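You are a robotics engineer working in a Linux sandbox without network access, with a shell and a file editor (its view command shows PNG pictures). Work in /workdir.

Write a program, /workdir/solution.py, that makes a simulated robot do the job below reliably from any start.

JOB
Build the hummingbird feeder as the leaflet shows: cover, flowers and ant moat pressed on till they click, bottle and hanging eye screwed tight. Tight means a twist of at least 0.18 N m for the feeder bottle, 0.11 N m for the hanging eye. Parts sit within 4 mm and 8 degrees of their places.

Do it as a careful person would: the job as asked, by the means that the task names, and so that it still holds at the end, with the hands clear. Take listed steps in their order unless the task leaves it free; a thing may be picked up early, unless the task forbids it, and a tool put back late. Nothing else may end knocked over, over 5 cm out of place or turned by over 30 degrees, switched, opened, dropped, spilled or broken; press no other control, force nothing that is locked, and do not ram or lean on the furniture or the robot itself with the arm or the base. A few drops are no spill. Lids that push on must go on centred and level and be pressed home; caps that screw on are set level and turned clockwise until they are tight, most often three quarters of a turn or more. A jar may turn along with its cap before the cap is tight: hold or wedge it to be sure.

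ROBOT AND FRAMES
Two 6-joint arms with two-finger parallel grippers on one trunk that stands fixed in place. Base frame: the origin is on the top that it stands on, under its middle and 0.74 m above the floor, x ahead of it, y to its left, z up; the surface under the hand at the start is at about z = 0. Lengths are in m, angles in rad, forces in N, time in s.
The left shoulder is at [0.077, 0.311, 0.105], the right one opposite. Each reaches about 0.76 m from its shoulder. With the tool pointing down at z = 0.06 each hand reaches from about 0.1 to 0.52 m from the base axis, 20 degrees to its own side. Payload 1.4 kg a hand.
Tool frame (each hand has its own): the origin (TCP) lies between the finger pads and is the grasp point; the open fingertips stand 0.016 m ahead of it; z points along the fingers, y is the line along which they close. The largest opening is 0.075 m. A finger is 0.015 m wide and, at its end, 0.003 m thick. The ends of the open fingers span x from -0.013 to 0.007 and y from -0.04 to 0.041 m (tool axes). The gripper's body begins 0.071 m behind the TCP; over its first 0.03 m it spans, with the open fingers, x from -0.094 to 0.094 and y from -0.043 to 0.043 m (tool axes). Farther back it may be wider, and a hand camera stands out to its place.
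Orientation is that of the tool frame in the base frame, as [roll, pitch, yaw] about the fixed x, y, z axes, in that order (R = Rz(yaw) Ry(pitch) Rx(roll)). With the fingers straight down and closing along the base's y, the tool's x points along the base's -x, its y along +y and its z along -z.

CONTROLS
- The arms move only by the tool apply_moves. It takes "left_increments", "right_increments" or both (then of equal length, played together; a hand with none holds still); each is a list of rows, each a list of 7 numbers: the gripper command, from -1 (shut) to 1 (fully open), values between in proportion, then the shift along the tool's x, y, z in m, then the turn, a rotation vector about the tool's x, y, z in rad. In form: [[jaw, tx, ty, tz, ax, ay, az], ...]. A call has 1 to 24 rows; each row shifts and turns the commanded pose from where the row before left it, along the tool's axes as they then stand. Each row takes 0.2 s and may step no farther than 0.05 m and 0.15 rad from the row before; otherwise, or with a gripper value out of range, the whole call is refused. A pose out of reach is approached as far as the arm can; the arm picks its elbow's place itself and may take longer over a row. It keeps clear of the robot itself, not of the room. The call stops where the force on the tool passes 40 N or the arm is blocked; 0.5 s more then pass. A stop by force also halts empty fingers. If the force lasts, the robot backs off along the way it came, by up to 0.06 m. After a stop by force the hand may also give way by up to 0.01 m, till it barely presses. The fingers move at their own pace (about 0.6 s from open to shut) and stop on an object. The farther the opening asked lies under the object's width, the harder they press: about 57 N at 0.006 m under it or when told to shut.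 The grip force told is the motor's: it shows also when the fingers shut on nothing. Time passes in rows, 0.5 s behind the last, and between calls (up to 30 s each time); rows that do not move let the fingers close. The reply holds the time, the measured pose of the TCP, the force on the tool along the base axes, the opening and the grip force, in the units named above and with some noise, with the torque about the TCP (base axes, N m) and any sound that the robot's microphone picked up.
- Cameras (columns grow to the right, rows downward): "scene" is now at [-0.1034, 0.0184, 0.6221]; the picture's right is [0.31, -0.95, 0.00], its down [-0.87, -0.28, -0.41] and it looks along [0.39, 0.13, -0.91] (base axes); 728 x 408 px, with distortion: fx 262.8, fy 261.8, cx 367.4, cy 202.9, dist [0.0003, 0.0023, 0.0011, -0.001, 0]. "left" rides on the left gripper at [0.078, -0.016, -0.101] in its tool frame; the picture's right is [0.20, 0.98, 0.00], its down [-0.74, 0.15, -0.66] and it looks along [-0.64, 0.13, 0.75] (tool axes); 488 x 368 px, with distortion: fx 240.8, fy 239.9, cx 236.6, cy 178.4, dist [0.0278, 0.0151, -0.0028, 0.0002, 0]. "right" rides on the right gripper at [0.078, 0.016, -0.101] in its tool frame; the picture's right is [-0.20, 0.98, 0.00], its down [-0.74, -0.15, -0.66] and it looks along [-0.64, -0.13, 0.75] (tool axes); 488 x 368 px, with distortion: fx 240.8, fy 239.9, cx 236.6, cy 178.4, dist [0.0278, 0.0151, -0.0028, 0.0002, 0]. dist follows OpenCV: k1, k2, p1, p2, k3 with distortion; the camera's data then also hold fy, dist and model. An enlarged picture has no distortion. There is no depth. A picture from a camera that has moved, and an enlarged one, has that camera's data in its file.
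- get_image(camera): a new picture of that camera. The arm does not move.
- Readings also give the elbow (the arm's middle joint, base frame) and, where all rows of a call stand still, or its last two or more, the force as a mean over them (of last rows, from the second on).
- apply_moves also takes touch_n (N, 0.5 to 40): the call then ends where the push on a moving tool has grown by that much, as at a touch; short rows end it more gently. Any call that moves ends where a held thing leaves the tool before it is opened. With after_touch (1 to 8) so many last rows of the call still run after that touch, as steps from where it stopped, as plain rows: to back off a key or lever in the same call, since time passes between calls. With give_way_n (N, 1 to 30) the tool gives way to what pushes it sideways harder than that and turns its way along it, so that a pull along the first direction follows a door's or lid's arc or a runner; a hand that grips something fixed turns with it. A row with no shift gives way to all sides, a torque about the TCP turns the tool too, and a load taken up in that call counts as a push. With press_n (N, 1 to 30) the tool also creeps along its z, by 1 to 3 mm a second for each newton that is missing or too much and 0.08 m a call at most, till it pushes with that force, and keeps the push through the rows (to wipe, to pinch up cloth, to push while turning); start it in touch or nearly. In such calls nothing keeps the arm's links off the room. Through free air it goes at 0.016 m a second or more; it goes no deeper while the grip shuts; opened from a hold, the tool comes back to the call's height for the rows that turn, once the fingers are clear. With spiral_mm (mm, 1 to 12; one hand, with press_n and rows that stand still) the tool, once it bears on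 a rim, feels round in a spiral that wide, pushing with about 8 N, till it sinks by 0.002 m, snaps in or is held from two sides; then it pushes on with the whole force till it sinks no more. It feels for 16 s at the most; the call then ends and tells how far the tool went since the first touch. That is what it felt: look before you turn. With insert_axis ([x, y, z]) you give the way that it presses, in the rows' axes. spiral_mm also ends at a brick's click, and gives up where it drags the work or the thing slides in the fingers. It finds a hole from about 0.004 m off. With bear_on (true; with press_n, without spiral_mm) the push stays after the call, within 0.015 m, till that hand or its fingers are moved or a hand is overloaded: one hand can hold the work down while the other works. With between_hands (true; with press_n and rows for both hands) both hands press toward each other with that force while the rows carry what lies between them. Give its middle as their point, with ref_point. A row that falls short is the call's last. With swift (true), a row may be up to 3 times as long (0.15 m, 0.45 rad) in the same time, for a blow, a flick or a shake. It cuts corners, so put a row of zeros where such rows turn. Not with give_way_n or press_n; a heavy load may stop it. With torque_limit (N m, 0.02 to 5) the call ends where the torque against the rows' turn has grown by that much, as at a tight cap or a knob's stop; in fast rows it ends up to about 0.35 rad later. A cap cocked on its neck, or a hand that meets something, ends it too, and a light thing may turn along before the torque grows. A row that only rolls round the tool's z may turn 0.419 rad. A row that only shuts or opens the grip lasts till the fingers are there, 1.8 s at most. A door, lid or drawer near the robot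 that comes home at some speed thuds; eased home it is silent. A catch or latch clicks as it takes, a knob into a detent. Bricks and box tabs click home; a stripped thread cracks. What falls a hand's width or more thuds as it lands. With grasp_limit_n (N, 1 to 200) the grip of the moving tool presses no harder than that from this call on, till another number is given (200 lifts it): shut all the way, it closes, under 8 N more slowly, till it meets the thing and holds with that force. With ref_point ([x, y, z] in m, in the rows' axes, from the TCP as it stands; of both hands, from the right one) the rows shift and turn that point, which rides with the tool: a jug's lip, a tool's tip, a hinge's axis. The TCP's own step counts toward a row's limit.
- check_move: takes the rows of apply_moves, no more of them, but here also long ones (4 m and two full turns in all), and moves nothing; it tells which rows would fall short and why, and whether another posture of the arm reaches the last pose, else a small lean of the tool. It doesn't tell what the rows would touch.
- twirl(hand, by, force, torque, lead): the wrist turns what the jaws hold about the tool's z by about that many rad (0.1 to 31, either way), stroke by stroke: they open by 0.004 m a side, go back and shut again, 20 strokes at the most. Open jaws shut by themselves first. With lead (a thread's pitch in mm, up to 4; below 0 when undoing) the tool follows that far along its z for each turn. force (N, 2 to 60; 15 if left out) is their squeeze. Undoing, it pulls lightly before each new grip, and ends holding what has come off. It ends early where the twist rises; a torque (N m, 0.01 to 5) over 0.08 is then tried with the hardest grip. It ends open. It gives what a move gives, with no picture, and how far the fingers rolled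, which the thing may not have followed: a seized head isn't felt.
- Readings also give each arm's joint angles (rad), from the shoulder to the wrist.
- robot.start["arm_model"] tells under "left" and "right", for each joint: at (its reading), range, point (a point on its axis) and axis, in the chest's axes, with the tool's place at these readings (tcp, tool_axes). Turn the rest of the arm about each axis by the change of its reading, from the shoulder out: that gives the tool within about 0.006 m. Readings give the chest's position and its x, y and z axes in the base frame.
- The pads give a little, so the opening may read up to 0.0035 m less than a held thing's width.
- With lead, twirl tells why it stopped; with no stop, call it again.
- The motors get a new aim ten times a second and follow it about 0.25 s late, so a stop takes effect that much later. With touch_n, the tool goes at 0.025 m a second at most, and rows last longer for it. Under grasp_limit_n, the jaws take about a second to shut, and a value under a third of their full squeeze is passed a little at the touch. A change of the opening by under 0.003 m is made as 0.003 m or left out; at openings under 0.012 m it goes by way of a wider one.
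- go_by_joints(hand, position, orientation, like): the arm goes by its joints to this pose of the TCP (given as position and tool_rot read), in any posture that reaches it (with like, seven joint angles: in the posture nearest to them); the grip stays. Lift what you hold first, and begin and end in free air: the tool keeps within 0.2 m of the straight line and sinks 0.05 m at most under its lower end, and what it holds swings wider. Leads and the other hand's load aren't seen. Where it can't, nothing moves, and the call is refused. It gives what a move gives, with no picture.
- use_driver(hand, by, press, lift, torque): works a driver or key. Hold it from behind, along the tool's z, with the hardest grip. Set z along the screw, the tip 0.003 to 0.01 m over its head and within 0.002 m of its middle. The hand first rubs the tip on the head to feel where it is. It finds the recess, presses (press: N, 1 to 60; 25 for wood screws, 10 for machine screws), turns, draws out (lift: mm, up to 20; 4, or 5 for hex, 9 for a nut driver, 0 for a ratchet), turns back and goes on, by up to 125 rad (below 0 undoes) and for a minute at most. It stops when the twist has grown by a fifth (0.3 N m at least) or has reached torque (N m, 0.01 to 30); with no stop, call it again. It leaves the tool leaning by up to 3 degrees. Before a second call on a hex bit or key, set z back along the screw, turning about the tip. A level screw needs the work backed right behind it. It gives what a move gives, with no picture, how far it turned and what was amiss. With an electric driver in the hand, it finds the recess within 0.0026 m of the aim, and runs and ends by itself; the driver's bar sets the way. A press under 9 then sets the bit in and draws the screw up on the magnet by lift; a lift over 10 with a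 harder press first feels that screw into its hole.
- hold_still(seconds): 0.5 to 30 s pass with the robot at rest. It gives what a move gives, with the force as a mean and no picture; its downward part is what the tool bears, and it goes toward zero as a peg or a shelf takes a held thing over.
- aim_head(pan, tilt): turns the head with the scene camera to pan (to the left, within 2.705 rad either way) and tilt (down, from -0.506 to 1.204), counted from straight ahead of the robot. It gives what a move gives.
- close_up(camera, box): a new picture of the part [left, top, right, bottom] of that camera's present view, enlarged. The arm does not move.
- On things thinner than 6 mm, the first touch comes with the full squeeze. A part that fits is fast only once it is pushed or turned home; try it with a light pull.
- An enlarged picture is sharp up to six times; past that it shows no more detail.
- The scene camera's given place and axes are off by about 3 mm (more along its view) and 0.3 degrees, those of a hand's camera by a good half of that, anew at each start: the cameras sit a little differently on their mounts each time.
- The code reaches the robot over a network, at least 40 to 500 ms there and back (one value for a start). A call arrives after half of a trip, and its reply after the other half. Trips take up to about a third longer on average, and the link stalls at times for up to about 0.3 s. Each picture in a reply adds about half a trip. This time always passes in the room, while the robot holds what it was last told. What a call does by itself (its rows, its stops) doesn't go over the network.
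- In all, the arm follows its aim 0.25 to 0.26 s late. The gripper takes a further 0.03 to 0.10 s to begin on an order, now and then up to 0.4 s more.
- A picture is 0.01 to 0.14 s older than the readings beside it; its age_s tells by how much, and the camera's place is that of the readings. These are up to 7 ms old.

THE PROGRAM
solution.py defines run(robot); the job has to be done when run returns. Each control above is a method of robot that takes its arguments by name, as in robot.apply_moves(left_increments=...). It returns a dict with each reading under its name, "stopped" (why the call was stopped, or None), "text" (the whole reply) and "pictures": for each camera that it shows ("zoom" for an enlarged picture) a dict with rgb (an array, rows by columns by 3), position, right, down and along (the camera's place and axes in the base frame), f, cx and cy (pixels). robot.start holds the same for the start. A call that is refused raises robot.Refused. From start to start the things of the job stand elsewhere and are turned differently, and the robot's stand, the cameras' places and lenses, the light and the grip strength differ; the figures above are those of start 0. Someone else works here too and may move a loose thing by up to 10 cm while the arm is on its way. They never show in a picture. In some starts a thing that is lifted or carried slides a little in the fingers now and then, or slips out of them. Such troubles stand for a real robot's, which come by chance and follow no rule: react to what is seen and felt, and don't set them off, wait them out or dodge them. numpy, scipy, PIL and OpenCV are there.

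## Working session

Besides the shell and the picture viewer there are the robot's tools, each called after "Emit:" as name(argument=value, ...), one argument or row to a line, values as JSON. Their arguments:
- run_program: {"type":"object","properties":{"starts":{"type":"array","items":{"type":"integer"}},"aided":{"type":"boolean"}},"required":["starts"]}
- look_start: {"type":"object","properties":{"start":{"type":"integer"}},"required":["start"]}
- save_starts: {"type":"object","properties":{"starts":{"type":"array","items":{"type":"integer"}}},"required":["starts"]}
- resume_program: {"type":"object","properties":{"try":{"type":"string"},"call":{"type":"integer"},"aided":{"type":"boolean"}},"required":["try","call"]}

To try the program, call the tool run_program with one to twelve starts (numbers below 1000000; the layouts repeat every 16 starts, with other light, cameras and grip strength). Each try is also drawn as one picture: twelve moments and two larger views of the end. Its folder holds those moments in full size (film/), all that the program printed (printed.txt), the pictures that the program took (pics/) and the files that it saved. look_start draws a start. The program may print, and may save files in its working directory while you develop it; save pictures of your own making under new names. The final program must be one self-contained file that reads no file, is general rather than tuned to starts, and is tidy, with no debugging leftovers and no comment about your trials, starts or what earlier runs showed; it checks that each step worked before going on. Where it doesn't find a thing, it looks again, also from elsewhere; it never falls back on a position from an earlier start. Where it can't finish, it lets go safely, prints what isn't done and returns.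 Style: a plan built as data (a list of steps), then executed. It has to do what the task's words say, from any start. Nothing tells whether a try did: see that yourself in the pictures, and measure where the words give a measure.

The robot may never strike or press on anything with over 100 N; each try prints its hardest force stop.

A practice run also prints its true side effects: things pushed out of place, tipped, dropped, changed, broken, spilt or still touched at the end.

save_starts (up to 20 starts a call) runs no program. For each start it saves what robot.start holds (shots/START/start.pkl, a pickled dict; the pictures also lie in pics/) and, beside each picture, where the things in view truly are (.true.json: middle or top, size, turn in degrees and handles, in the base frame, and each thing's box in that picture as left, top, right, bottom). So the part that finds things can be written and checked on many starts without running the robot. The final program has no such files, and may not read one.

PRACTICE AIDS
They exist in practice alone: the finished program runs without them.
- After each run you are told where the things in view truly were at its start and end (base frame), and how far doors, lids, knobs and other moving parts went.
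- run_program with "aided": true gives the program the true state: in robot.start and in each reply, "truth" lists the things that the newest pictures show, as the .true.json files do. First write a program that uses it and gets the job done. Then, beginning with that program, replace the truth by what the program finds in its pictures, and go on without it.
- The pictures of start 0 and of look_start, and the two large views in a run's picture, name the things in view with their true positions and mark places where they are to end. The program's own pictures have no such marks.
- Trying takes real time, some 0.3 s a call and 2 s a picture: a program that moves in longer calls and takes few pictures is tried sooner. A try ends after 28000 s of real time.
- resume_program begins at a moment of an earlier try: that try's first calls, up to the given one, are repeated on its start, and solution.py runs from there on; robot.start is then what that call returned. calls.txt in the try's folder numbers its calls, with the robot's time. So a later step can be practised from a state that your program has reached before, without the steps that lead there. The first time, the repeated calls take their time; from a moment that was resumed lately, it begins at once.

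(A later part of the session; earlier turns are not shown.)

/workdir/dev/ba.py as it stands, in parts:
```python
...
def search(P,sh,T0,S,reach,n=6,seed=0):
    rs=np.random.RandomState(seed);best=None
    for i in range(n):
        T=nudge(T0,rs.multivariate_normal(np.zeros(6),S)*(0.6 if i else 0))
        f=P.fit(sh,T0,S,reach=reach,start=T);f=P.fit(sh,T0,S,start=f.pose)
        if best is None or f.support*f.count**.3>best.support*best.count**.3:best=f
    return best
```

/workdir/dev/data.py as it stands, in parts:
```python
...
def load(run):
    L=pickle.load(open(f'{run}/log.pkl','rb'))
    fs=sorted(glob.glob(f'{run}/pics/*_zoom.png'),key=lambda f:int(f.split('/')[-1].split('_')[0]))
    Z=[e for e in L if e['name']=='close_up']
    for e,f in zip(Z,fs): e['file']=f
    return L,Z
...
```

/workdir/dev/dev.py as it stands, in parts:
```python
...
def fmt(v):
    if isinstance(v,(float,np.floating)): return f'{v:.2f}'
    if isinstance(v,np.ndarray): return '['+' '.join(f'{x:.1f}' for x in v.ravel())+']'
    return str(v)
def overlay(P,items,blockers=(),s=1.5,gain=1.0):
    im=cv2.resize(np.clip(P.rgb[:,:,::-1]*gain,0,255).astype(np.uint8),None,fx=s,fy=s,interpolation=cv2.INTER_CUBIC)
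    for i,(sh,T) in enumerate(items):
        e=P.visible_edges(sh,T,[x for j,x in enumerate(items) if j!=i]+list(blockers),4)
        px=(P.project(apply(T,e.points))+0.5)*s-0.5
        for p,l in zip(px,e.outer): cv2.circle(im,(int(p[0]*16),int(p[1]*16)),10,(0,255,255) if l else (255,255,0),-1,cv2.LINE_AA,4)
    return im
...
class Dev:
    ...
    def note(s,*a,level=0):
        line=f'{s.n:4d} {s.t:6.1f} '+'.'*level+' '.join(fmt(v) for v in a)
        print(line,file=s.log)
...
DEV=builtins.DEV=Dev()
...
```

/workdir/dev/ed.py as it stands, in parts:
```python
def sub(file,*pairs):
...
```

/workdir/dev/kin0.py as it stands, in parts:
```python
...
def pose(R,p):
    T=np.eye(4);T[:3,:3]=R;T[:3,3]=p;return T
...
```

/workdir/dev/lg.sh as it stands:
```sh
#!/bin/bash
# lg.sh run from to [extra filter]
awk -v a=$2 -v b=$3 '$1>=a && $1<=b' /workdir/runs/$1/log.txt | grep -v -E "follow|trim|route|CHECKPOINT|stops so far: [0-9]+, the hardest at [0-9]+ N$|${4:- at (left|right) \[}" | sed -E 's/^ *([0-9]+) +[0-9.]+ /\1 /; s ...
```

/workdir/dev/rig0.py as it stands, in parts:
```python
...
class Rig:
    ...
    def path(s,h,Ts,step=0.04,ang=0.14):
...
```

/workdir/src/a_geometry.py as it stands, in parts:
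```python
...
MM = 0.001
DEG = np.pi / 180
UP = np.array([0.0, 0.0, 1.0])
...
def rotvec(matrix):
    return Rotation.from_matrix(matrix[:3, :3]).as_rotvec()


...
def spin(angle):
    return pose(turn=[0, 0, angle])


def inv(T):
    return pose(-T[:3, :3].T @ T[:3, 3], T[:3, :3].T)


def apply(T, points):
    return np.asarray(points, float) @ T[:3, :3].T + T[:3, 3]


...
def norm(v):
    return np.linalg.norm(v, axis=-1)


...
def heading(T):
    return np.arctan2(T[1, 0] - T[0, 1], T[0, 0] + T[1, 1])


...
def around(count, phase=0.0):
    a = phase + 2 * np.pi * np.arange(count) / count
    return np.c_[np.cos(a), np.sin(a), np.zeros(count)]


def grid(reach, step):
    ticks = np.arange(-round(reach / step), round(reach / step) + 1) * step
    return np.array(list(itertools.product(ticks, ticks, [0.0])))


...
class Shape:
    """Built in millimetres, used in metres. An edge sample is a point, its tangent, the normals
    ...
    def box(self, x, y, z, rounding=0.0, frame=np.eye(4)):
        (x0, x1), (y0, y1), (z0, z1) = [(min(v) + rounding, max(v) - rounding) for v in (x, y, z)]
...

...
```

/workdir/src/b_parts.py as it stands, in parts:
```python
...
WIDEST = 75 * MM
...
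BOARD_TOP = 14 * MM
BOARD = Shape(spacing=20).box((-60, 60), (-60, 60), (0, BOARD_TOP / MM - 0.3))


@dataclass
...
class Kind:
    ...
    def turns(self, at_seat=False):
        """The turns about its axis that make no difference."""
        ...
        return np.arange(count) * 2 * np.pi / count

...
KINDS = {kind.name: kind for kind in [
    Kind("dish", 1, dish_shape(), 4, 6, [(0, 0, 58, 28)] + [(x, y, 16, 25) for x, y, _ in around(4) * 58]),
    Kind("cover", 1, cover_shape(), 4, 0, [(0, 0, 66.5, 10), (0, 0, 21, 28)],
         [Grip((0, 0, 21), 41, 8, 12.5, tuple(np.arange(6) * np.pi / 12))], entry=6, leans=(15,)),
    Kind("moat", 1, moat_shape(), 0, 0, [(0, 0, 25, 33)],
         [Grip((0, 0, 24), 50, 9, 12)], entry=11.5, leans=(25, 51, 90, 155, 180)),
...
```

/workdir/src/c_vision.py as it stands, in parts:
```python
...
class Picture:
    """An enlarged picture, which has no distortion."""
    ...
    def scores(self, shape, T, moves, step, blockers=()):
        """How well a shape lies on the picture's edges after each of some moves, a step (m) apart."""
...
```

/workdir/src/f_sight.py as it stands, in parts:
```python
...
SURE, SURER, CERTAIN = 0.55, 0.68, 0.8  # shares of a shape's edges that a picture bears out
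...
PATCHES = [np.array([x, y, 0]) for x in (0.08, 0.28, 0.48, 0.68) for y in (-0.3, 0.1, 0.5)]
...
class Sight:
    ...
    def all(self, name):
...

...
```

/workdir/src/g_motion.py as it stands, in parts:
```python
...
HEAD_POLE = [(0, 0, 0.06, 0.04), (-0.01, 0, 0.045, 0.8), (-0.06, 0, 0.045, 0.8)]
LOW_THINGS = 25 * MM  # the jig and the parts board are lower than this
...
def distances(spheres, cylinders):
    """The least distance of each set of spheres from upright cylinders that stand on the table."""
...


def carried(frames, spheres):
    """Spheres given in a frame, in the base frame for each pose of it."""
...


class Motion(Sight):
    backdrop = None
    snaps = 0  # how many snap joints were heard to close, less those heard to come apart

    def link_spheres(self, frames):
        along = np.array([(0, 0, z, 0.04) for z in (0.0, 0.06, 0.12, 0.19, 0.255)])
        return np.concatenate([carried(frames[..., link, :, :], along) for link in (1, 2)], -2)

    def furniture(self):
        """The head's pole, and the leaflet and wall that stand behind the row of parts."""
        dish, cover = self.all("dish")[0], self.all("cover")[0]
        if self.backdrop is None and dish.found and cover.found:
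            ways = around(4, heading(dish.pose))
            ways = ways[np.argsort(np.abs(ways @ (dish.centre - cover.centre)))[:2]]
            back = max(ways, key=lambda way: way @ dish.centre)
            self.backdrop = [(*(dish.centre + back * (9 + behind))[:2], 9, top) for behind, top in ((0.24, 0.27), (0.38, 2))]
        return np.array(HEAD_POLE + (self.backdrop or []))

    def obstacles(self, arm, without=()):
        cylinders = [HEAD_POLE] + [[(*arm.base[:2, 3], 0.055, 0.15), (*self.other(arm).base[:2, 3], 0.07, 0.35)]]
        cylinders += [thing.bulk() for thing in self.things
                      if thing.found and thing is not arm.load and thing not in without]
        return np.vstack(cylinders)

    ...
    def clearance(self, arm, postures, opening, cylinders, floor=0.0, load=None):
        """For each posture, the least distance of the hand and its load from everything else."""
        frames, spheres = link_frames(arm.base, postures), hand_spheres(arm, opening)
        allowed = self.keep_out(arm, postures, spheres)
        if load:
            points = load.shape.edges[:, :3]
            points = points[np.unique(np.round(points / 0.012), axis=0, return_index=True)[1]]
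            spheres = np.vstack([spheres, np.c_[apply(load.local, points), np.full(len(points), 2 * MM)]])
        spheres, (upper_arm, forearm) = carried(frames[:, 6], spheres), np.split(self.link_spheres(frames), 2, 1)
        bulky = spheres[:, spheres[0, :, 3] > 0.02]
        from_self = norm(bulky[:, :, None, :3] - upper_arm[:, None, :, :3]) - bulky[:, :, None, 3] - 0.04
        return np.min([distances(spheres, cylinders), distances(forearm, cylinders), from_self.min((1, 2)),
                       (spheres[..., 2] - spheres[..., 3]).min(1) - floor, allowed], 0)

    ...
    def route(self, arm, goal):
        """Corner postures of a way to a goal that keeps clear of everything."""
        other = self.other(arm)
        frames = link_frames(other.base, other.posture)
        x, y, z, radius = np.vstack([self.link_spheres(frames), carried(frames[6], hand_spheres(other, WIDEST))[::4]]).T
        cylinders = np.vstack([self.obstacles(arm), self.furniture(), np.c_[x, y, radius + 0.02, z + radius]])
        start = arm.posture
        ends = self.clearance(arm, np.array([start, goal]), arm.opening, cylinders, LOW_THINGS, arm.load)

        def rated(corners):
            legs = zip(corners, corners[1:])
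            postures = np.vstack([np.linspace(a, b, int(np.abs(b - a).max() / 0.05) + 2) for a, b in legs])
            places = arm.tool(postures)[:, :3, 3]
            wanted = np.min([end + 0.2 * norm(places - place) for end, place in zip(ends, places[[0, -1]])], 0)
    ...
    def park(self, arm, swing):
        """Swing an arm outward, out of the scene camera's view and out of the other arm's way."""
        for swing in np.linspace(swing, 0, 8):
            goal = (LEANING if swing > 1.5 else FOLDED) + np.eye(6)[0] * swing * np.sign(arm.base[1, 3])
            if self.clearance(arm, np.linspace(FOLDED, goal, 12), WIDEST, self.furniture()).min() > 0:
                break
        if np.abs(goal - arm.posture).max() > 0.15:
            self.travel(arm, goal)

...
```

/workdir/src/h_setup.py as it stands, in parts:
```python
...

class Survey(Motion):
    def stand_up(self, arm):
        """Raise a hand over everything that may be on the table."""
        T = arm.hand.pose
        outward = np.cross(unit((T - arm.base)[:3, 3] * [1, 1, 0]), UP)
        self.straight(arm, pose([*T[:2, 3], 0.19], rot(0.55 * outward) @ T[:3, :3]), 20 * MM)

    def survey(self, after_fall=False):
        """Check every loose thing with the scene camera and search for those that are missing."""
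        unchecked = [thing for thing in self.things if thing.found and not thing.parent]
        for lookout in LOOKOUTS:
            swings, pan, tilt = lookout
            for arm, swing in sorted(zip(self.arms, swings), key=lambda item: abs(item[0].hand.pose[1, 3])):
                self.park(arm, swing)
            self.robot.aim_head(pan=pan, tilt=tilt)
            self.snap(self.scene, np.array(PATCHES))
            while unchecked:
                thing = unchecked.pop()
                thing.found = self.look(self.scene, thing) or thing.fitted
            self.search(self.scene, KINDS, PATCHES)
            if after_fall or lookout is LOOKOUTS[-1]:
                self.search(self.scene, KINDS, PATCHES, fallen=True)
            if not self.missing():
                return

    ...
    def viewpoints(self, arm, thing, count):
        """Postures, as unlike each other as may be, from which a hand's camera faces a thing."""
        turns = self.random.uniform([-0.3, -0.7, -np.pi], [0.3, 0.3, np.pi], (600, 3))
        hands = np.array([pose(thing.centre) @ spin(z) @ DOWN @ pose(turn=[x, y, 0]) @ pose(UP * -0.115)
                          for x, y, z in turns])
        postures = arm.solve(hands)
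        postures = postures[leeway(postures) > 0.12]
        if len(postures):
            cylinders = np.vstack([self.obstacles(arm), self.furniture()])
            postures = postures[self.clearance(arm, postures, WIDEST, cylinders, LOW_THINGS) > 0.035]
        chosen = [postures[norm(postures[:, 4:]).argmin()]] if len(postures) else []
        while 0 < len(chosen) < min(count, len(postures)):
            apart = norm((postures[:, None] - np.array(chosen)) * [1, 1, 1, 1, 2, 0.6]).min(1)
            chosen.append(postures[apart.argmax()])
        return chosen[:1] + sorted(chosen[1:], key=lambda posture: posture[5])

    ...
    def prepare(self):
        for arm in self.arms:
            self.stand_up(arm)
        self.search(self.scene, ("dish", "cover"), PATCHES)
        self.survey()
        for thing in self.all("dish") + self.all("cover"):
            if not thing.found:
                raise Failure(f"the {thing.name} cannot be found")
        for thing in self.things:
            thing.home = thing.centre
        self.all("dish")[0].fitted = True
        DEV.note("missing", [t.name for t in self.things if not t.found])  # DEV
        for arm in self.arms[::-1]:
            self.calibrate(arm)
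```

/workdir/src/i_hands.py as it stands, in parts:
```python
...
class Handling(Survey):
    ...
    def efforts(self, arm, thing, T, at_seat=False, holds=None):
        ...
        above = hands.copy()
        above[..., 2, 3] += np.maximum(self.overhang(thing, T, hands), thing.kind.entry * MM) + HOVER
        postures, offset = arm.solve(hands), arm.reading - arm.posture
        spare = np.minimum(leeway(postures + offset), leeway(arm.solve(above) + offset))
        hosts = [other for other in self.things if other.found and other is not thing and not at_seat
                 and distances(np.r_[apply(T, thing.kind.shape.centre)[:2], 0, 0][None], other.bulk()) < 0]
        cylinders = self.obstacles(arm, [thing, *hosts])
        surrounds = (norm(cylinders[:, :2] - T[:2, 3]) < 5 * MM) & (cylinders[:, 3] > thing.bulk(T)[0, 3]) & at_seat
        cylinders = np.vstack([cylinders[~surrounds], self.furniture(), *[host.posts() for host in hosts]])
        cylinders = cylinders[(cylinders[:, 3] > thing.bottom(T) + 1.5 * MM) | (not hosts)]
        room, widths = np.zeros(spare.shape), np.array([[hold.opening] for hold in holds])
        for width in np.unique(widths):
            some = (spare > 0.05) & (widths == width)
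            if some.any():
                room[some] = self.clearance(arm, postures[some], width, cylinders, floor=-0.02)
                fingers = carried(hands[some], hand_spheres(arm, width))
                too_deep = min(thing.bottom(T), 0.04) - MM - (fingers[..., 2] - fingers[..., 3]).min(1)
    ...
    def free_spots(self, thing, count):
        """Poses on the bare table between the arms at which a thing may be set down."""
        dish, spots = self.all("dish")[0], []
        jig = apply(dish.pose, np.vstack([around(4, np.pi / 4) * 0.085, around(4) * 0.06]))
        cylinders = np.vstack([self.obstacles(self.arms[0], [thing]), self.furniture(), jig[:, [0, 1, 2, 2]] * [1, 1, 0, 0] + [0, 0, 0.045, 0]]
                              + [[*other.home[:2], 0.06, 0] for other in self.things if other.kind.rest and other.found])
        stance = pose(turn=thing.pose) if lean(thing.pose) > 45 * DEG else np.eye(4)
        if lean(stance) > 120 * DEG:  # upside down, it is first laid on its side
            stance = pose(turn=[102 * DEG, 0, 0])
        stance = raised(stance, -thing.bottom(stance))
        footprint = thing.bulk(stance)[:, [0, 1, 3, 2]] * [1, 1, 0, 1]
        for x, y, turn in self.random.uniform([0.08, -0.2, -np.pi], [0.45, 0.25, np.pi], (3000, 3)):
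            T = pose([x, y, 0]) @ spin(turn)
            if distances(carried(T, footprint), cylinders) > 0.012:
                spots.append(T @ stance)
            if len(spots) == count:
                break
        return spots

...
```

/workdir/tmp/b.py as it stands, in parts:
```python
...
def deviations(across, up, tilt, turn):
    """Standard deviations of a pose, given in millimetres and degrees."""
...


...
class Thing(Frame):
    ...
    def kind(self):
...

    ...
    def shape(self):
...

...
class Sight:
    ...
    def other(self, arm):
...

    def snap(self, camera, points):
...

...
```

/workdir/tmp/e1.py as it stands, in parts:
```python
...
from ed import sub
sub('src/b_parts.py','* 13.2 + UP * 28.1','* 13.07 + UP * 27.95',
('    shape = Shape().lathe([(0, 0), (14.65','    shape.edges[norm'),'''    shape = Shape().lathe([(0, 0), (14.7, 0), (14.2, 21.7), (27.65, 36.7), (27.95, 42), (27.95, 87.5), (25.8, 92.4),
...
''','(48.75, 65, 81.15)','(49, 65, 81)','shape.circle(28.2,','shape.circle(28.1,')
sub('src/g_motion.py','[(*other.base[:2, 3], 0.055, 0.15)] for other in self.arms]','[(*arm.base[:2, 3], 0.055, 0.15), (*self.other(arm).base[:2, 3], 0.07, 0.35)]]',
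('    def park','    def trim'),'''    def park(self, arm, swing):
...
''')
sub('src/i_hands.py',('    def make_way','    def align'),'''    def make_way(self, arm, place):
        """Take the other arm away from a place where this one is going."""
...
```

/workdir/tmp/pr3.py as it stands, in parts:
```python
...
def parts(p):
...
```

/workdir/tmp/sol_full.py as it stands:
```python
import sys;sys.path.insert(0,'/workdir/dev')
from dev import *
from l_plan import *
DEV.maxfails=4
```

```bash
cd /workdir && cp tmp/sol_full.py solution.py && cat > tmp/lf3.py <<'EOF'
import sys;sys.path.insert(0,'/workdir/dev')
from dev import *
from l_plan import *
import glob
ims=[]
for f in sorted(glob.glob('runs/03[67]_*/leaflet.pkl')):
    d=pickle.load(open(f,'rb'));l=[t for t in d['truth'] if 'leaflet' in t['name']]
    print(f,d['place'],[(t['centre'],t['yaw'],t.get('size')) for t in l])
    if f.split('/')[1][-2:] in('48','49','56','63'):
        ims.append(np.hstack([cv2.imdecode(p['png'],1)[:,:,::-1] for p in d['pics']]))
cv2.imwrite('tmp/m.png',cv2.resize(np.vstack(ims),None,fx=.7,fy=.7,interpolation=cv2.INTER_AREA))
EOF
python3 tmp/lf3.py
```

```text
runs/036_start48/leaflet.pkl [0.53720744 0.15312911 0.        ] []
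runs/036_start49/leaflet.pkl [0.54528652 0.24553168 0.        ] []
runs/036_start50/leaflet.pkl [0.54167997 0.14521634 0.        ] []
runs/036_start51/leaflet.pkl [0.54524014 0.15603979 0.        ] []
runs/036_start52/leaflet.pkl [0.54059051 0.14796805 0.        ] []
runs/036_start53/leaflet.pkl [0.54171267 0.14949731 0.        ] []
runs/036_start54/leaflet.pkl [0.54254946 0.15492467 0.        ] []
runs/036_start55/leaflet.pkl [0.54653522 0.15306709 0.        ] []
runs/037_start56/leaflet.pkl [0.54178418 0.1499676  0.        ] [([0.546, 0.064, 0.133], -95.0, [0.42, 0.193, 0.265])]
runs/037_start57/leaflet.pkl [0.54520959 0.15077383 0.        ] []
runs/037_start58/leaflet.pkl [0.54318893 0.14713916 0.        ] []
runs/037_start59/leaflet.pkl [0.49242602 0.1467119  0.        ] []
runs/037_start60/leaflet.pkl [0.54419839 0.15042761 0.        ] []
runs/037_start61/leaflet.pkl [0.54554705 0.14996219 0.        ] []
runs/037_start62/leaflet.pkl [0.54115678 0.14742987 0.        ] []
runs/037_start63/leaflet.pkl [0.56197487 0.00891889 0.        ] [([0.511, -0.002, 0.133], -132.0, [0.42, 0.193, 0.265])]
```

View /workdir/tmp/m.png

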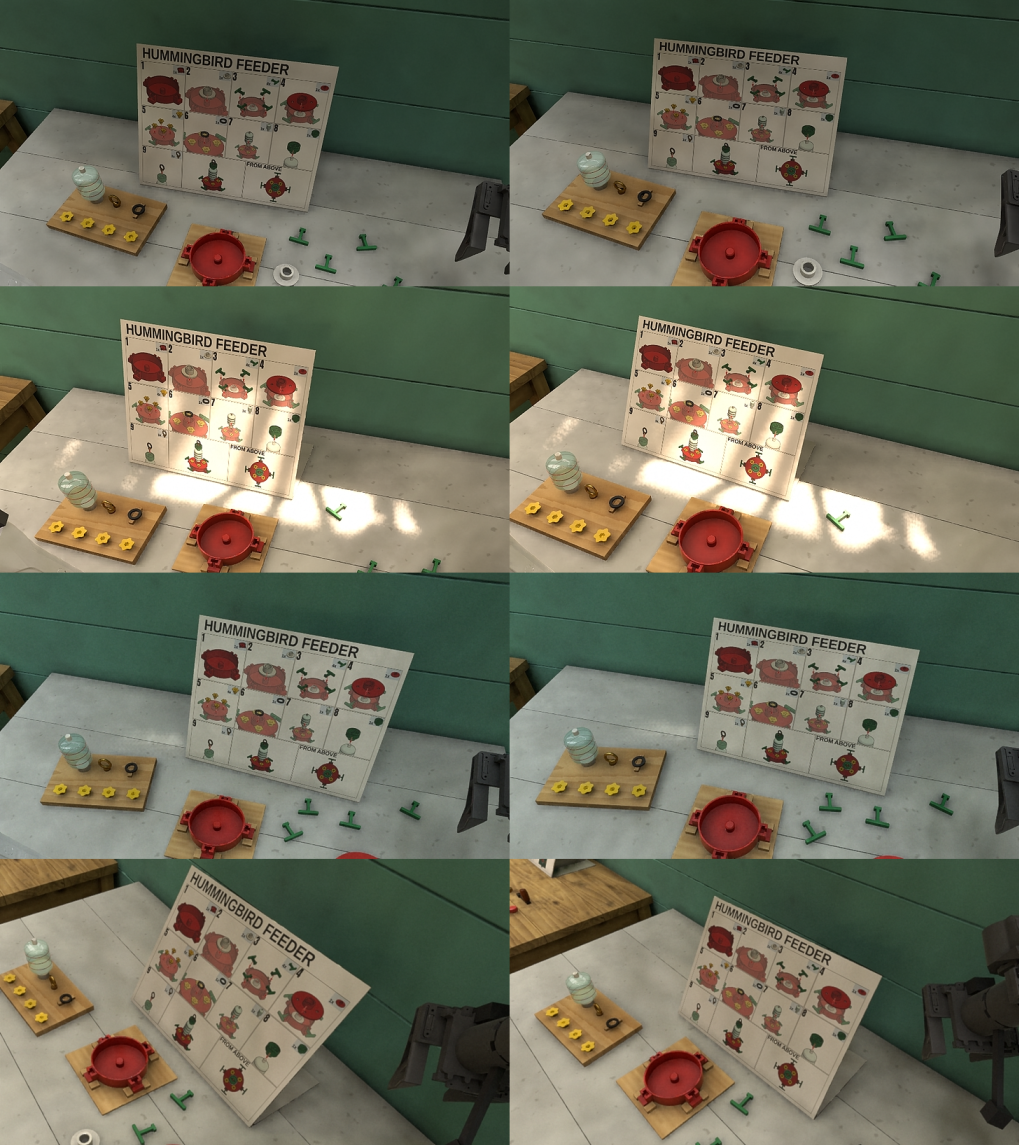

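```bash
cd /workdir && cat > tmp/lf4.py <<'EOF'
import sys;sys.path.insert(0,'/workdir/dev')
from dev import *
from l_plan import *
import glob
SHEET=pose([0,-96.5,0],[62.75*DEG,0,0])
L=Shape(spacing=8).box((-210,210),(0,297),(-1,0),frame=SHEET)
TR={49:(.543,.352,-93),50:(.569,.097,-84),51:(.554,.248,-89),54:(.534,.157,-87),56:(.546,.064,-95),59:(.5,.268,-81),61:(.533,.17,-96),62:(.521,.115,-88),63:(.511,-.002,-132)}
ims=[]
for f in sorted(glob.glob('runs/03[67]_*/leaflet.pkl')):
    d=pickle.load(open(f,'rb'));p=d['pics'][0];n=int(f.split('/')[1][-2:])
    P=Picture(dict(rgb=cv2.imdecode(p['png'],1),f=p['f'],cx=p['middle'][0]+.5,cy=p['middle'][1]+.5));back=inv(p['campose'])
    t0=time.time();step=6*MM;moves=grid(0.2,step)
    Ts=[pose(d['place'],UP*(np.arctan2(d['back'][1],d['back'][0])-np.pi/2+a*DEG)) for a in range(-20,21,2)]
    S=np.array([P.scores(L,back@T,moves@back[:3,:3].T,step) for T in Ts])
    i,j=np.unravel_index(S.argmax(),S.shape);T=pose(moves[j])@Ts[i]
    print(n,'%.2f'%S.max(),'second %.2f'%S[:,norm(moves-moves[j])>.05].max(),T[:2,3].round(3),round(heading(T)/DEG),TR.get(n),'%.1fs'%(time.time()-t0))
    ims.append(overlay(P,[(L,back@T)],s=.5))
cv2.imwrite('tmp/m.png',np.vstack([np.hstack(ims[k:k+4]) for k in range(0,16,4)]))
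EOF
python3 tmp/lf4.py
```

```text
48 0.84 second 0.43 [0.573 0.201] -90 None 0.5s
49 0.68 second 0.47 [0.563 0.354] -92 (0.543, 0.352, -93) 0.5s
50 0.79 second 0.44 [0.578 0.091] -86 (0.569, 0.097, -84) 0.5s
51 0.82 second 0.44 [0.569 0.258] -90 (0.554, 0.248, -89) 0.5s
52 0.80 second 0.40 [0.541 0.076] -86 None 0.5s
53 0.87 second 0.44 [0.584 0.149] -88 None 0.5s
54 0.78 second 0.40 [0.549 0.167] -88 (0.534, 0.157, -87) 0.5s
55 0.86 second 0.43 [0.577 0.147] -98 None 0.5s
56 0.78 second 0.41 [0.56 0.06] -94 (0.546, 0.064, -95) 0.5s
57 0.72 second 0.39 [0.599 0.169] -88 None 0.5s
58 0.80 second 0.44 [0.597 0.141] -90 None 0.5s
59 0.78 second 0.41 [0.504 0.267] -80 (0.5, 0.268, -81) 0.5s
60 0.84 second 0.44 [0.592 0.15 ] -90 None 0.5s
61 0.78 second 0.42 [0.546 0.168] -94 (0.533, 0.17, -96) 0.5s
62 0.80 second 0.42 [0.535 0.111] -88 (0.521, 0.115, -88) 0.5s
63 0.68 second 0.40 [ 0.52  -0.003] -131 (0.511, -0.002, -132) 0.5s
```

```bash
cd /workdir && cat > tmp/lf5.py <<'EOF'
import sys;sys.path.insert(0,'/workdir/dev')
from dev import *
from l_plan import *
import glob
TR={49:(.543,.352,-93),50:(.569,.097,-84),51:(.554,.248,-89),54:(.534,.157,-87),56:(.546,.064,-95),59:(.5,.268,-81),61:(.533,.17,-96),62:(.521,.115,-88),63:(.511,-.002,-132)}
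L=Shape(spacing=8).box((-210,210),(0,297),(-1,0))
ims=[]
for n,(x,y,a) in TR.items():
    d=pickle.load(open(glob.glob(f'runs/03[67]_start{n}/leaflet.pkl')[0],'rb'));p=d['pics'][0]
    P=Picture(dict(rgb=cv2.imdecode(p['png'],1),f=p['f'],cx=p['middle'][0]+.5,cy=p['middle'][1]+.5));back=inv(p['campose'])
    W=pose([x,y,0],UP*a*DEG);T=W@pose([0,-.0965,0],[62.75*DEG,0,0])
    fit=P.fit(L,back@T,np.diag(deviations(10,10,3,3)**2),reach=.02)
    fit=P.fit(L,fit.pose,np.diag(deviations(10,10,3,3)**2))
    R=inv(W)@inv(back)@fit.pose
    print(n,'%.2f'%fit.support,fmt(R[:3,3]/MM),fmt(rotvec(R)/DEG),fmt(apply(R,[0,.297,0])/MM))
    if n in(56,63): ims.append(overlay(P,[(L,back@T)],s=1.5)[:,200:900])
cv2.imwrite('tmp/m.png',np.hstack(ims))
EOF
python3 tmp/lf5.py
```

```text
49 1.00 [7.0 -98.8 11.2] [59.8 -0.8 -0.2] [6.0 50.5 268.0]
50 0.98 [4.8 -103.8 12.4] [58.3 -0.2 -0.2] [5.1 52.1 265.2]
51 1.00 [-5.2 -99.6 12.4] [59.4 -1.0 -0.7] [-5.0 51.6 268.1]
54 0.99 [-4.8 -100.8 11.5] [59.0 -0.8 -0.4] [-5.0 52.0 266.2]
56 1.00 [0.7 -101.5 12.0] [59.0 -0.7 -0.2] [-0.3 51.6 266.5]
59 1.00 [3.2 -102.0 12.0] [59.2 -1.0 -0.3] [2.2 50.1 267.1]
61 1.00 [0.6 -99.7 12.5] [59.4 -1.0 -0.6] [0.7 51.7 268.0]
62 1.00 [1.1 -103.2 11.8] [58.8 -0.8 -0.6] [1.5 50.5 265.9]
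63 0.97 [-1.0 -101.0 12.7] [59.8 -0.7 -0.5] [-0.6 48.5 269.3]
```

View /workdir/tmp/m.png

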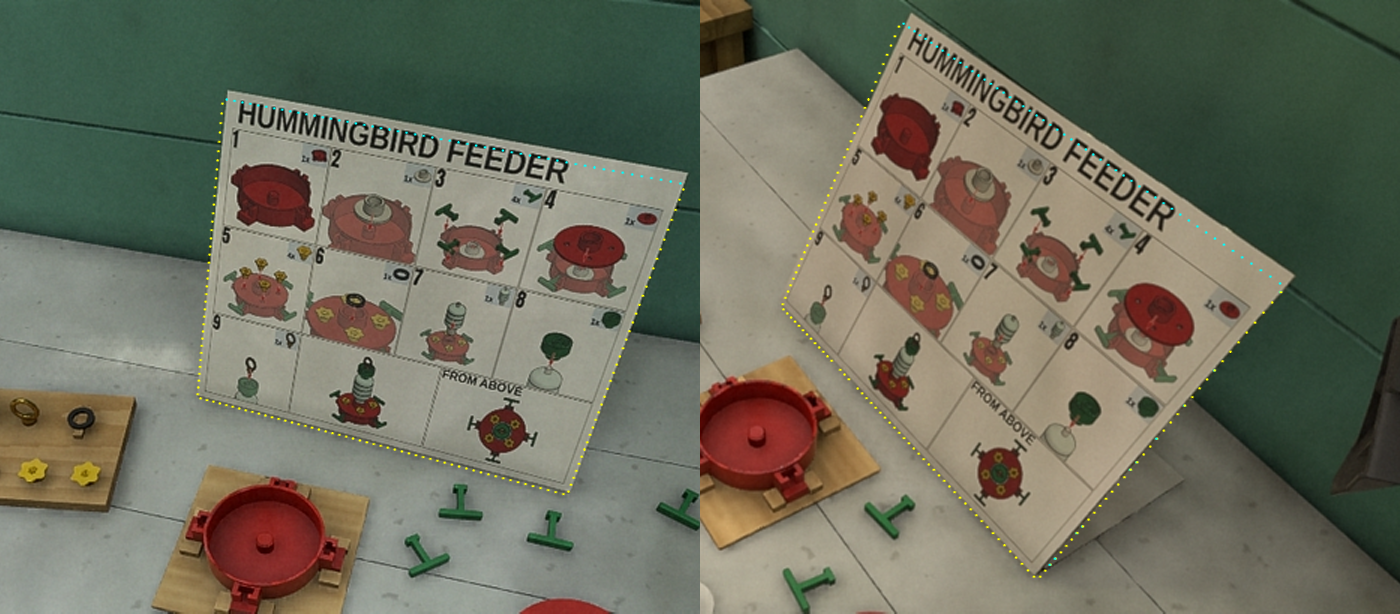

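```bash
cd /workdir && cat > tmp/e.py <<'EOF'
import sys;sys.path.insert(0,'/workdir/dev')
from ed import sub
sub('src/b_parts.py','''BOARD = Shape(spacing=20).box((-60, 60), (-60, 60), (0, BOARD_TOP / MM - 0.3))
''','''BOARD = Shape(spacing=20).box((-60, 60), (-60, 60), (0, BOARD_TOP / MM - 0.3))
LEAFLET = Shape(spacing=8).box((-210, 210), (0, 305), (-1, 0), frame=pose(turn=[60 * DEG, 0, 0]))
''')
sub('src/g_motion.py',
'''    backdrop = None
''','''    backdrop = ()  # the leaflet and the wall, each as the planes that bound it
''',
('    def furniture(self):','    def obstacles('),'''    def from_backdrop(self, spheres):
        """The least distance of each set of spheres from the leaflet and the wall."""
        apart = np.ones(spheres.shape[:-1])
        for planes in self.backdrop:
            apart = np.minimum(apart, (spheres[..., :3] @ planes[:, :3].T + planes[:, 3]).max(-1) - spheres[..., 3])
        return apart.min(-1)

''',
'''        return np.min([distances(spheres, cylinders), distances(forearm, cylinders), from_self.min((1, 2)),
''','''        both = np.concatenate([spheres, forearm], 1)
        return np.min([distances(both, cylinders), self.from_backdrop(both), from_self.min((1, 2)),
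''',
'[self.obstacles(arm), self.furniture(), np.c_','[self.obstacles(arm), np.c_',
'WIDEST, self.furniture()).min()','WIDEST, np.array(HEAD_POLE)).min()')
sub('src/h_setup.py',
'''            cylinders = np.vstack([self.obstacles(arm), self.furniture()])
            postures = postures[self.clearance(arm, postures, WIDEST, cylinders, LOW_THINGS) > 0.035]
''','''            postures = postures[self.clearance(arm, postures, WIDEST, self.obstacles(arm), LOW_THINGS) > 0.035]
''',
'''

class Survey(Motion):
''','''
# Planes (outward normal, offset) from the middle of the leaflet's lower edge, with y pointing to the wall
LEAFLET_PLANES = np.array([(0, -0.866, 0.5, 0), (0, 0, 1, -0.265), (1, 0, 0, -0.21), (-1, 0, 0, -0.21)])
WALL_PLANES = np.array([(0, -1, 0, 0.24)])


class Survey(Motion):
    leaflet_score = 0.0

''',
'''    def survey(self, after_fall=False):''','''    def find_backdrop(self):
        """Find the leaflet behind the row of parts. Until it is seen, all of that side is kept clear of."""
        dish, cover = self.all("dish")[0], self.all("cover")[0]
        if not (dish.found and cover.found) or dish.fitted:
            return
        sides = [pose(dish.centre * [1, 1, 0], UP * (heading(dish.pose) + turn)) for turn in dish.kind.turns()]
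        sides.sort(key=lambda side: abs(side[:3, 1] @ (dish.centre - cover.centre)))
        nearest = max(sides[:2], key=lambda side: side[:3, 1] @ dish.centre) @ pose([0, 0.14, 0])
        self.backdrop = self.backdrop or [LEAFLET_PLANES[:2] @ inv(nearest), WALL_PLANES @ inv(nearest)]
        picture = self.snap(self.scene, apply(nearest, list(itertools.product((-0.36, 0.36), (0, 0.2), (0, 0.27)))))
        back, moves = inv(self.scene.pose), grid(0.2, 6 * MM)
        for T in (nearest @ spin(angle * DEG) for angle in range(-20, 21, 2)):
            scores = picture.scores(LEAFLET, back @ T, moves @ back[:3, :3].T, 6 * MM)
            if scores.max() > max(SURE, self.leaflet_score):
                self.leaflet_score = scores.max()
                self.backdrop[0] = LEAFLET_PLANES @ inv(pose(moves[scores.argmax()]) @ T)
        DEV.note("leaflet", self.leaflet_score, self.backdrop[0] * 100)  # DEV

    def survey(self, after_fall=False):''',
'''                self.search(self.scene, KINDS, PATCHES, fallen=True)
''','''                self.search(self.scene, KINDS, PATCHES, fallen=True)
            self.find_backdrop()
''',
'''        self.search(self.scene, ("dish", "cover"), PATCHES)
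''','''        self.search(self.scene, ("dish", "cover"), PATCHES)
        self.find_backdrop()
''')
sub('src/i_hands.py',
'[cylinders[~surrounds], self.furniture(), *[host','[cylinders[~surrounds], *[host',
('        jig = apply(dish.pose','        stance = pose(turn=thing.pose)'),'''        jig = [(x, y, 0.045, 0) for x, y, _ in apply(dish.pose, np.vstack([around(4, np.pi / 4) * 0.085, around(4) * 0.06]))]
        board = [(*other.home[:2], 0.06, 0) for other in self.things if other.kind.rest and other.found]
        cylinders = np.vstack([self.obstacles(self.arms[0], [thing]), jig + board])
''',
'''            if distances(carried(T, footprint), cylinders) > 0.012:
''','''            if min(distances(carried(T, footprint), cylinders), self.from_backdrop(carried(T, footprint))) > 0.012:
''')
EOF
python3 tmp/e.py && grep -n furniture src/*.py dev/*.py tmp/t2.py; cat > tmp/lf4.py <<'EOF'
import sys;sys.path.insert(0,'/workdir/dev')
from dev import *
from l_plan import *
import glob
L=LEAFLET
TR={49:(.543,.352,-93),50:(.569,.097,-84),51:(.554,.248,-89),54:(.534,.157,-87),56:(.546,.064,-95),59:(.5,.268,-81),61:(.533,.17,-96),62:(.521,.115,-88),63:(.511,-.002,-132)}
for f in sorted(glob.glob('runs/03[67]_*/leaflet.pkl')):
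    d=pickle.load(open(f,'rb'));p=d['pics'][0];n=int(f.split('/')[1][-2:])
    P=Picture(dict(rgb=cv2.imdecode(p['png'],1),f=p['f'],cx=p['middle'][0]+.5,cy=p['middle'][1]+.5));back=inv(p['campose'])
    t0=time.time();step=6*MM;moves=grid(0.2,step)
    Ts=[pose(d['place']-d['back']*.115,UP*(np.arctan2(d['back'][1],d['back'][0])-np.pi/2+a*DEG)) for a in range(-20,21,2)]
    S=np.array([P.scores(L,back@T,moves@back[:3,:3].T,step) for T in Ts])
    i,j=np.unravel_index(S.argmax(),S.shape);T=pose(moves[j])@Ts[i]@pose([0,.0965,0])
    print(n,'%.2f'%S.max(),'second %.2f'%S[:,norm(moves-moves[j])>.05].max(),T[:2,3].round(3),round(heading(T)/DEG),TR.get(n),'%.1fs'%(time.time()-t0))
EOF
python3 tmp/lf4.py; cat tmp/t2.py; cat tmp/rg.py; cat tmp/sol_ring.py
```

```text
48 0.89 second 0.44 [0.567 0.198] -88 None 0.5s
49 0.79 second 0.44 [0.545 0.35 ] -92 (0.543, 0.352, -93) 0.5s
50 0.90 second 0.48 [0.565 0.089] -84 (0.569, 0.097, -84) 0.5s
51 0.92 second 0.47 [0.563 0.255] -88 (0.554, 0.248, -89) 0.5s
52 0.89 second 0.46 [0.534 0.077] -86 None 0.5s
53 0.94 second 0.49 [0.577 0.147] -88 None 0.5s
54 0.90 second 0.45 [0.53  0.164] -88 (0.534, 0.157, -87) 0.5s
55 0.91 second 0.45 [0.563 0.154] -100 None 0.5s
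56 0.88 second 0.44 [0.553 0.065] -94 (0.546, 0.064, -95) 0.5s
57 0.71 second 0.36 [0.581 0.169] -90 None 0.5s
58 0.83 second 0.43 [0.591 0.141] -90 None 0.5s
59 0.84 second 0.49 [0.497 0.266] -80 (0.5, 0.268, -81) 0.5s
60 0.91 second 0.48 [0.586 0.15 ] -90 None 0.5s
61 0.91 second 0.45 [0.538 0.17 ] -96 (0.533, 0.17, -96) 0.5s
62 0.92 second 0.47 [0.523 0.115] -88 (0.521, 0.115, -88) 0.5s
63 0.77 second 0.37 [0.511 0.003] -131 (0.511, -0.002, -132) 0.5s
import sys;sys.path.insert(0,'/workdir/dev')
from drops import *
import io;DEV.log=io.StringIO()
w=DEV.resume(Assembly,None,'runs/035_start79/cp_cover0.pkl');step=PLAN[3];cover=w.all('cover')[0]
seats=[Seat(cover,p) for p in step.places];print([(s.pose[:2,3]/MM).round() for s in seats])
for th in w.all('flower'):
    o=[w.efforts(a,th,th.pose) for a in w.arms];R=[]
    for s in seats:
        t=[w.efforts(a,th,s.goal(th),True) for a in w.arms];c,a,h=w.transfer(th,o,t);R.append(f'{c:.1f}{a.name[0]}{h.slant:.1f}')
        tot=(o[0].min(1)+t[0].min(1))[:len(SLANTS)]
        if th.centre[0]>0.55: print('   ',' '.join(f'{sl:.1f}:{c:.1f}' for sl,c in zip(SLANTS,tot) if c<1020))
    print((th.centre/MM).round(),R)
import re,glob,sys,numpy as np
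num=lambda s:[float(x) for x in re.findall(r'-?\d+\.?\d*',s)]
for f in sorted(sum([glob.glob(f'runs/{p}_*/log.txt') for p in sys.argv[1:]],[])):
    L=open(f).read().split('\n')
    for i,l in enumerate(L):
        if 'gripped ring' in l:
            at=[num(x.split(' at ')[1]) for x in L[i-30:i] if re.search(r' at (left|right) \[',x)]
            w=at[-1][9];before=[a for a in at if a[9]>w+5][-1]
            nx=[num(x.split(' at ')[1]) for x in L[i:i+200] if re.search(r' at (left|right) \[',x)]
            lk=[x for x in L[i:i+12] if 'look' in x and 'ring' in x];pre=[x for x in L[i-12:i] if 'look' in x and 'ring' in x][-1]
            sl=[x for x in L[:i] if 'CARRY ring' in x][-1].split()[-2]
            j=next((k for k,a in enumerate(nx) if a[9]>40),0)
            off=[x for x in L[i:i+200] if 'off ring' in x or 'FAILURE' in x][:1]
            print(f[5:17],sl,'z',round(at[-1][2]-num(pre.split(' at ')[1])[2],1),'shift',np.round(np.subtract(at[-1][:3],before[:3]),1),'w',w,nx[0][9],'|',lk and (lk[0].split('sup')[1][:5]+lk[0].split(' at ')[1]),'| rel',np.round(np.subtract(nx[j][:3],nx[j-1][:3]),1),nx[j-1][5],off and off[0][12:45])
import sys;sys.path.insert(0,'/workdir/dev')
from dev import *
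from j_fit import *
Z=lambda z,x=0:pose([x*MM,0,z*MM])
def run(robot):
    w=DEV.resume(Fitting,DEV.begin(robot),'/workdir/runs/015_start0/cp_flower.pkl')
    arm=w.arms[0];cover=w.all('cover')[0]
    def done():
        w.release(arm,seat.host);w.withdraw(arm,t)
        if t.name=='ring':t.place(cover,seat.local,deviations(.5,2,3,1))
        w.find_seat(arm,seat);w.look_around(arm.camera,t);o=seat.offset(t);DEV.say('off',o[:3]/MM,o[3:]/DEG,arm.heard);t.fitted=True
    seat=Seat(cover,pose(around(4,np.pi/4)[1]*.042+UP*2.6*MM));t=w.all('flower')[1];arm.heard=''
    c,arm,h=w.transfer(t,*[[w.efforts(a,t,t.pose,True) for a in w.arms]]*2)
    w.take_hold(arm,t,h);w.press(arm,t.pose[:3,3]);done()
    seat=Seat(cover,Z(10.7));t=w.all('ring')[0];arm.heard=''
    c,arm,h,spot=w.next_carry(t,raised(seat.pose,.017));w.pick(arm,t,h);DEV.checkpoint(w,'ringheld');w.present(arm,seat)
    w.hover(arm,seat,HOVER,deviations(2,8,1,2),2)
    w.lower(arm,seat,20*MM);w.hover(arm,seat,3*MM,deviations(.4,1.5,.8,1.2),5)
    w.lower(arm,seat,14*MM);w.measure(arm,seat);done()
    DEV.shot(w,arm.camera,t.pose[:3,3],0.03,'ring');DEV.checkpoint(w,'ring')
    seat=Seat(cover,Z(14.7));t=w.all('bottle')[0]
    c,arm,h,spot=w.next_carry(t,seat.pose);w.pick(arm,t,h)
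    DEV.shot(w,w.scene,seat.pose[:3,3],0.03,'ring')
    w.present(arm,seat)
    w.hover(arm,seat,HOVER,deviations(2,8,1,2),2)
    DEV.shot(w,arm.camera,t.pose[:3,3],0.04,'over');DEV.shot(w,w.scene,t.pose[:3,3],0.04,'over');DEV.checkpoint(w,'overbottle')
    w.lower(arm,seat,16*MM);w.hover(arm,seat,3*MM,deviations(.4,1.5,.8,1.2),5)
    w.lower(arm,seat,7*MM);w.measure(arm,seat);w.push(arm,5,t.pose[:3,3]);w.measure(arm,seat);DEV.checkpoint(w,'inbottle')
```

```bash
cd /workdir && python3 tmp/rg.py 035 033; W=140 bash dev/lg.sh 035_start55 555 592 'xxxx' | tail -42
```

```text
033_start34/ 0.10 z 17.1 shift [ 1.4 -1.9 -0.2] w 24.2 24.2 |  0.90[0.8 -0.0 17.0] 0.62 | rel [ 0.1 -4.8  1.1] -0.2 off ring [0.2 -0.7 -1.0] [0.1 -2.
033_start37/ 0.10 z 18.4 shift [ 0.5  1.  -0.1] w 24.9 24.9 |  0.86[-1.0 0.4 20.6] 1.71 | rel [ -56.2 -521.6   78.1] 0.8 FAILURE the left arm was stopped 
033_start38/ 0.10 z 18.8 shift [ 0.4 -0.5 -0.3] w 23.6 23.6 |  0.86[0.9 0.3 20.0] 1.72 | rel [0.2 0.3 0.1] -0.5 off ring [0.4 1.1 -0.1] [-3.9 2.0
033_start39/ 0.10 z 18.1 shift [-0.2  0.9 -0.6] w 22.3 22.3 |  0.90[-1.8 0.3 19.8] 1.50 | rel [ 0.   0.1 -0.1] 0.3 off ring [0.2 0.9 -0.6] [-3.7 1.0
033_start42/ 0.10 z 18.2 shift [-0.2  0.   0.2] w 23.8 23.8 |  0.88[0.4 0.2 19.2] 1.17 | rel [0. 0. 0.] -0.1 off ring [0.2 1.4 0.0] [-4.4 0.9 
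033_start43/ 0.10 z 17.2 shift [-0.2 -1.3 -1.1] w 24.5 24.5 | [] | rel [-0.1  0.1  0.8] -2.3 FAILURE the left arm was stopped 
033_start43/ 0.10 z 17.9 shift [ 0.3 -0.2  0.2] w 22.5 22.5 |  0.69[0.0 0.0 17.7] 1.74 | rel [0.4 0.3 0. ] -1.9 FAILURE the left arm was stopped 
035_start51/ 0.10 z 18.5 shift [-0.1  0.  -0.1] w 21.3 21.3 |  0.89[0.5 0.1 19.6] 1.68 | rel [-0.1  0.   0.1] -0.4 off ring [0.0 0.9 -0.1] [-3.9 0.5
035_start55/ 0.10 z 17.8 shift [-2.4  0.1  0.1] w 23.1 22.8 |  0.85[-3.0 0.4 20.6] 2.05 | rel [-0.9 -2.8  0.2] -0.6 FAILURE the ring is not where it 
035_start56/ 0.10 z 17.7 shift [ 0.5 -0.4 -0.3] w 23.2 23.2 |  0.86[-0.9 0.2 19.2] 1.76 | rel [0. 0. 0.] -0.3 off ring [0.4 1.0 0.1] [-4.7 1.0 
035_start57/ 0.10 z 17.4 shift [-2.  -2.3  0.3] w 23.1 23.0 |  0.89[-2.7 0.2 18.9] 1.11 | rel [-1.1 -3.8  1.1] 0.0 off ring [-1.3 0.3 0.2] [-2.3 -3.
035_start58/ 0.10 z 18.0 shift [ 0.   0.1 -0.2] w 22.8 22.8 |  0.87[0.3 0.2 19.2] 1.81 | rel [-0.2 -0.2  0. ] -0.4 off ring [0.2 0.7 -1.1] [-3.6 1.7
035_start60/ 0.10 z 17.7 shift [ 1.3 -1.2  0.9] w 24.4 21.3 |  0.45[2.8 -0.6 17.5] 0.60 | rel [ 0.1  0.  -0.1] -0.2 off ring [-3.6 -2.2 6.3] [16.4 11
035_start60/ -0.20 z 41.3 shift [ -5.4  -1.3 -24.6] w 41.9 33.8 | [] | rel [  -4.2  452.7 -116.4] 0.1 FAILURE the fingers did not close
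035_start61/ 0.10 z 18.2 shift [-0.1 -0.1 -0.2] w 23.2 23.2 |  0.86[-0.5 0.1 19.9] 1.86 | rel [-0.2 -0.6 -0.1] -1.0 off ring [0.3 1.0 -0.6] [-3.7 2.0
035_start62/ 0.10 z 18.2 shift [-0.2  0.6 -0.2] w 22.7 22.7 |  0.72[1.0 -0.1 17.7] 1.64 | rel [ 1.  -2.5  1.8] -0.3 off ring [-0.2 0.4 -0.0] [0.1 0.5
035_start63/ 0.20 z 17.3 shift [-1.7  2.6  0.1] w 23.9 0.0 |  0.93[527.8 363.3 20.5] 0.58 | rel [0. 0. 0.] -1.1 FAILURE the left arm was stopped 
035_start63/ 0.20 z 19.0 shift [ 0.3 -0.1  0.1] w 21.3 21.3 |  0.77[1.4 -0.1 18.7] 1.14 | rel [-0.2 -0.5  0. ] -0.7 off ring [0.4 0.8 1.1] [-2.4 1.0 
035_start77/ 0.10 z 18.3 shift [0. 0. 0.] w 21.2 21.2 |  0.87[0.7 0.1 19.1] 1.72 | rel [0.1 0.3 0. ] 0.0 off ring [0.7 -0.1 -0.1] [-2.7 1.
035_start78/ 0.10 z 17.9 shift [ 0.1 -0.1  0.1] w 21.1 21.1 |  0.90[0.2 0.2 18.6] 1.50 | rel [ 2.3 -2.   2.5] -0.2 off ring [0.9 -0.6 -0.7] [1.5 3.0
035_start79/ 0.20 z 17.9 shift [-2.4  1.6  0.8] w 24.8 0.4 |  0.90[525.3 359.7 20.9] 0.36 | rel [0.1 0.  0. ] -1.1 FAILURE the left arm was stopped 
035_start79/ 0.20 z 19.2 shift [ 0.  -0.3  0.1] w 19.8 19.8 |  0.78[1.3 -0.1 19.3] 1.85 | rel [0. 0. 0.] -0.7 off ring [0.3 -0.1 0.3] [-2.2 3.1
559 CARRY ring 1.52 left 0.10 False
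560 ..  at left [280.5 306.5 71.2] F [0.3 -0.8 0.5] M [5.0 8.0 7.0] w 43.90
561 ..  at left [290.1 353.0 55.1] F [0.8 -0.6 1.2] M [4.0 3.0 7.0] w 43.90
562 .look left ring sup 0.90 361 sur 4 d [0.5 -0.5 0.4] [-0.7 -2.3 2.3] at [291.4 351.4 20.7] 0.39
562   align [1.0 0.1 0.2] [-0.6 -0.7 -2.6] [0.4 0.0 0.0 -0.3 -0.3 -0.9]
563 ..  at left [289.9 354.2 38.9] F [-0.3 -1.0 0.3] M [5.0 2.0 5.0] w 43.90
564 .look left ring sup 0.87 363 sur 2 d [0.3 0.0 -0.0] [-0.3 1.3 -1.3] at [291.5 351.5 20.7] 0.48
564   align [1.4 -1.1 -0.7] [-0.3 -0.0 0.8] [1.2 -0.9 -0.6 -0.2 -0.0 0.1]
565 ..  at left [289.9 353.2 38.5] F [0.2 -0.2 0.2] M [3.0 4.0 4.0] w 43.90
566 ..  at left [290.2 353.5 38.4] F [-0.3 -0.2 -0.4] M [1.0 2.0 -1.0] w 43.90
567 .look left ring sup 0.81 366 sur 0 d [0.0 0.0 0.1] [-0.1 0.7 -0.6] at [291.5 351.5 20.7] 0.49
567   align [0.9 -0.6 -0.2] [-0.2 0.0 1.2] [0.7 -0.5 -0.2 -0.2 0.0 0.2]
568 ..  at left [287.8 353.6 38.5] F [-0.6 -0.4 0.7] M [2.0 4.0 3.0] w 22.80
569 ..  at left [287.8 353.6 38.5] F [-0.4 -0.5 0.2] M [2.0 5.0 -1.0] w 23.10
569 gripped ring 23.10 29
570 ..  at left [288.2 353.4 71.1] F [0.5 0.0 -0.8] M [-2.0 1.0 -1.0] w 22.80
571 .look left ring sup 0.85 321 sur 37 d [-3.1 -0.8 2.9] [-1.6 -1.4 1.3] at [-3.0 0.4 20.6] 2.05
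572 ..  at left [286.6 153.4 89.8] F [-1.4 0.9 -1.3] M [-2.0 3.0 -3.0] w 22.80
573 .look left ring sup 0.85 315 sur 1 d [-0.0 0.0 -0.1] [0.2 -0.0 -0.0] at [-2.9 0.4 20.5] 0.08
574 .look left cover sup 0.90 742 sur 1 d [0.2 -0.4 -0.2] [0.1 0.0 0.0] at [-0.4 0.2 22.5] 0.14
574   offset [0.2 -2.3 31.6] [-0.2 -0.0 -0.0]
575 ..  at left [284.3 154.4 79.3] F [-1.2 -0.3 0.5] M [1.0 4.0 1.0] w 22.80
576 .look left ring sup 0.81 318 sur 1 d [0.0 0.0 0.1] [0.0 -0.1 -0.0] at [-2.9 0.4 20.5] 0.17
577 .look left cover sup 0.89 635 sur 2 d [-0.2 -0.3 -0.3] [0.0 -0.0 -0.0] at [-0.4 0.2 22.5] 0.14
577   offset [-0.2 0.3 21.0] [-0.0 0.0 -0.0]
577   align [0.8 -0.3 -0.5] [-0.4 -0.6 -0.0] [2.1 -0.9 -0.4 -0.5 -0.8 -0.0]
578 ..  at left [284.7 154.3 79.4] F [1.0 1.4 -0.1] M [-2.0 0.0 3.0] w 22.80
579 ..  at left [285.4 154.3 79.2] F [-1.1 1.0 0.5] M [1.0 -1.0 3.0] w 22.80
580 .look left ring sup 0.79 318 sur 1 d [0.0 0.0 0.0] [0.1 -0.1 0.2] at [-3.0 0.4 20.5] 0.09
581 .look left cover sup 0.89 633 sur 1 d [0.0 0.2 0.2] [0.0 -0.0 -0.0] at [-0.4 0.2 22.5] 0.14
581   offset [0.1 -0.3 20.9] [-0.1 -0.0 -0.0]
581   align [0.1 -0.2 -0.4] [-0.4 -0.5 -0.0] [0.5 -0.5 -0.3 -0.5 -0.7 -0.0]
582 ..  at left [284.3 154.4 73.5] F [-1.3 2.5 -0.6] M [-3.0 4.0 -3.0] w 22.80
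583 ..  at left [283.4 151.6 73.7] F [-0.9 0.1 0.7] M [-1.0 3.0 3.0] w 44.90
584 ..  at left [283.4 151.6 73.7] F [-0.4 0.1 0.8] M [0.0 4.0 1.0] w 44.90
585 ..  at left [282.8 151.1 86.3] F [0.5 -0.4 -1.1] M [-8.0 3.0 1.0] w 44.90
586 .look left cover sup 0.88 764 sur 5 d [0.9 0.1 0.1] [-0.0 0.0 0.0] at [-0.4 0.2 22.5] 0.14
587 .look left ring sup 0.33 55 sur 0 d [2.9 -7.0 5.8] [-15.8 -3.2 -2.5] at [0.0 0.0 10.2] 0.14
588 .look left ring sup 0.35 46 sur 0 d [3.9 -5.9 0.8] [-16.1 -3.8 -2.6] at [0.0 0.0 10.2] 0.14
589 .look left ring sup 0.42 305 sur 0 d [-0.7 9.8 -12.9] [4.2 -2.1 3.3] at [0.0 0.0 10.2] 0.14
590 recognise left ring True [276.5 155.8 60.0] []
590 FAILURE the ring is not where it was
```

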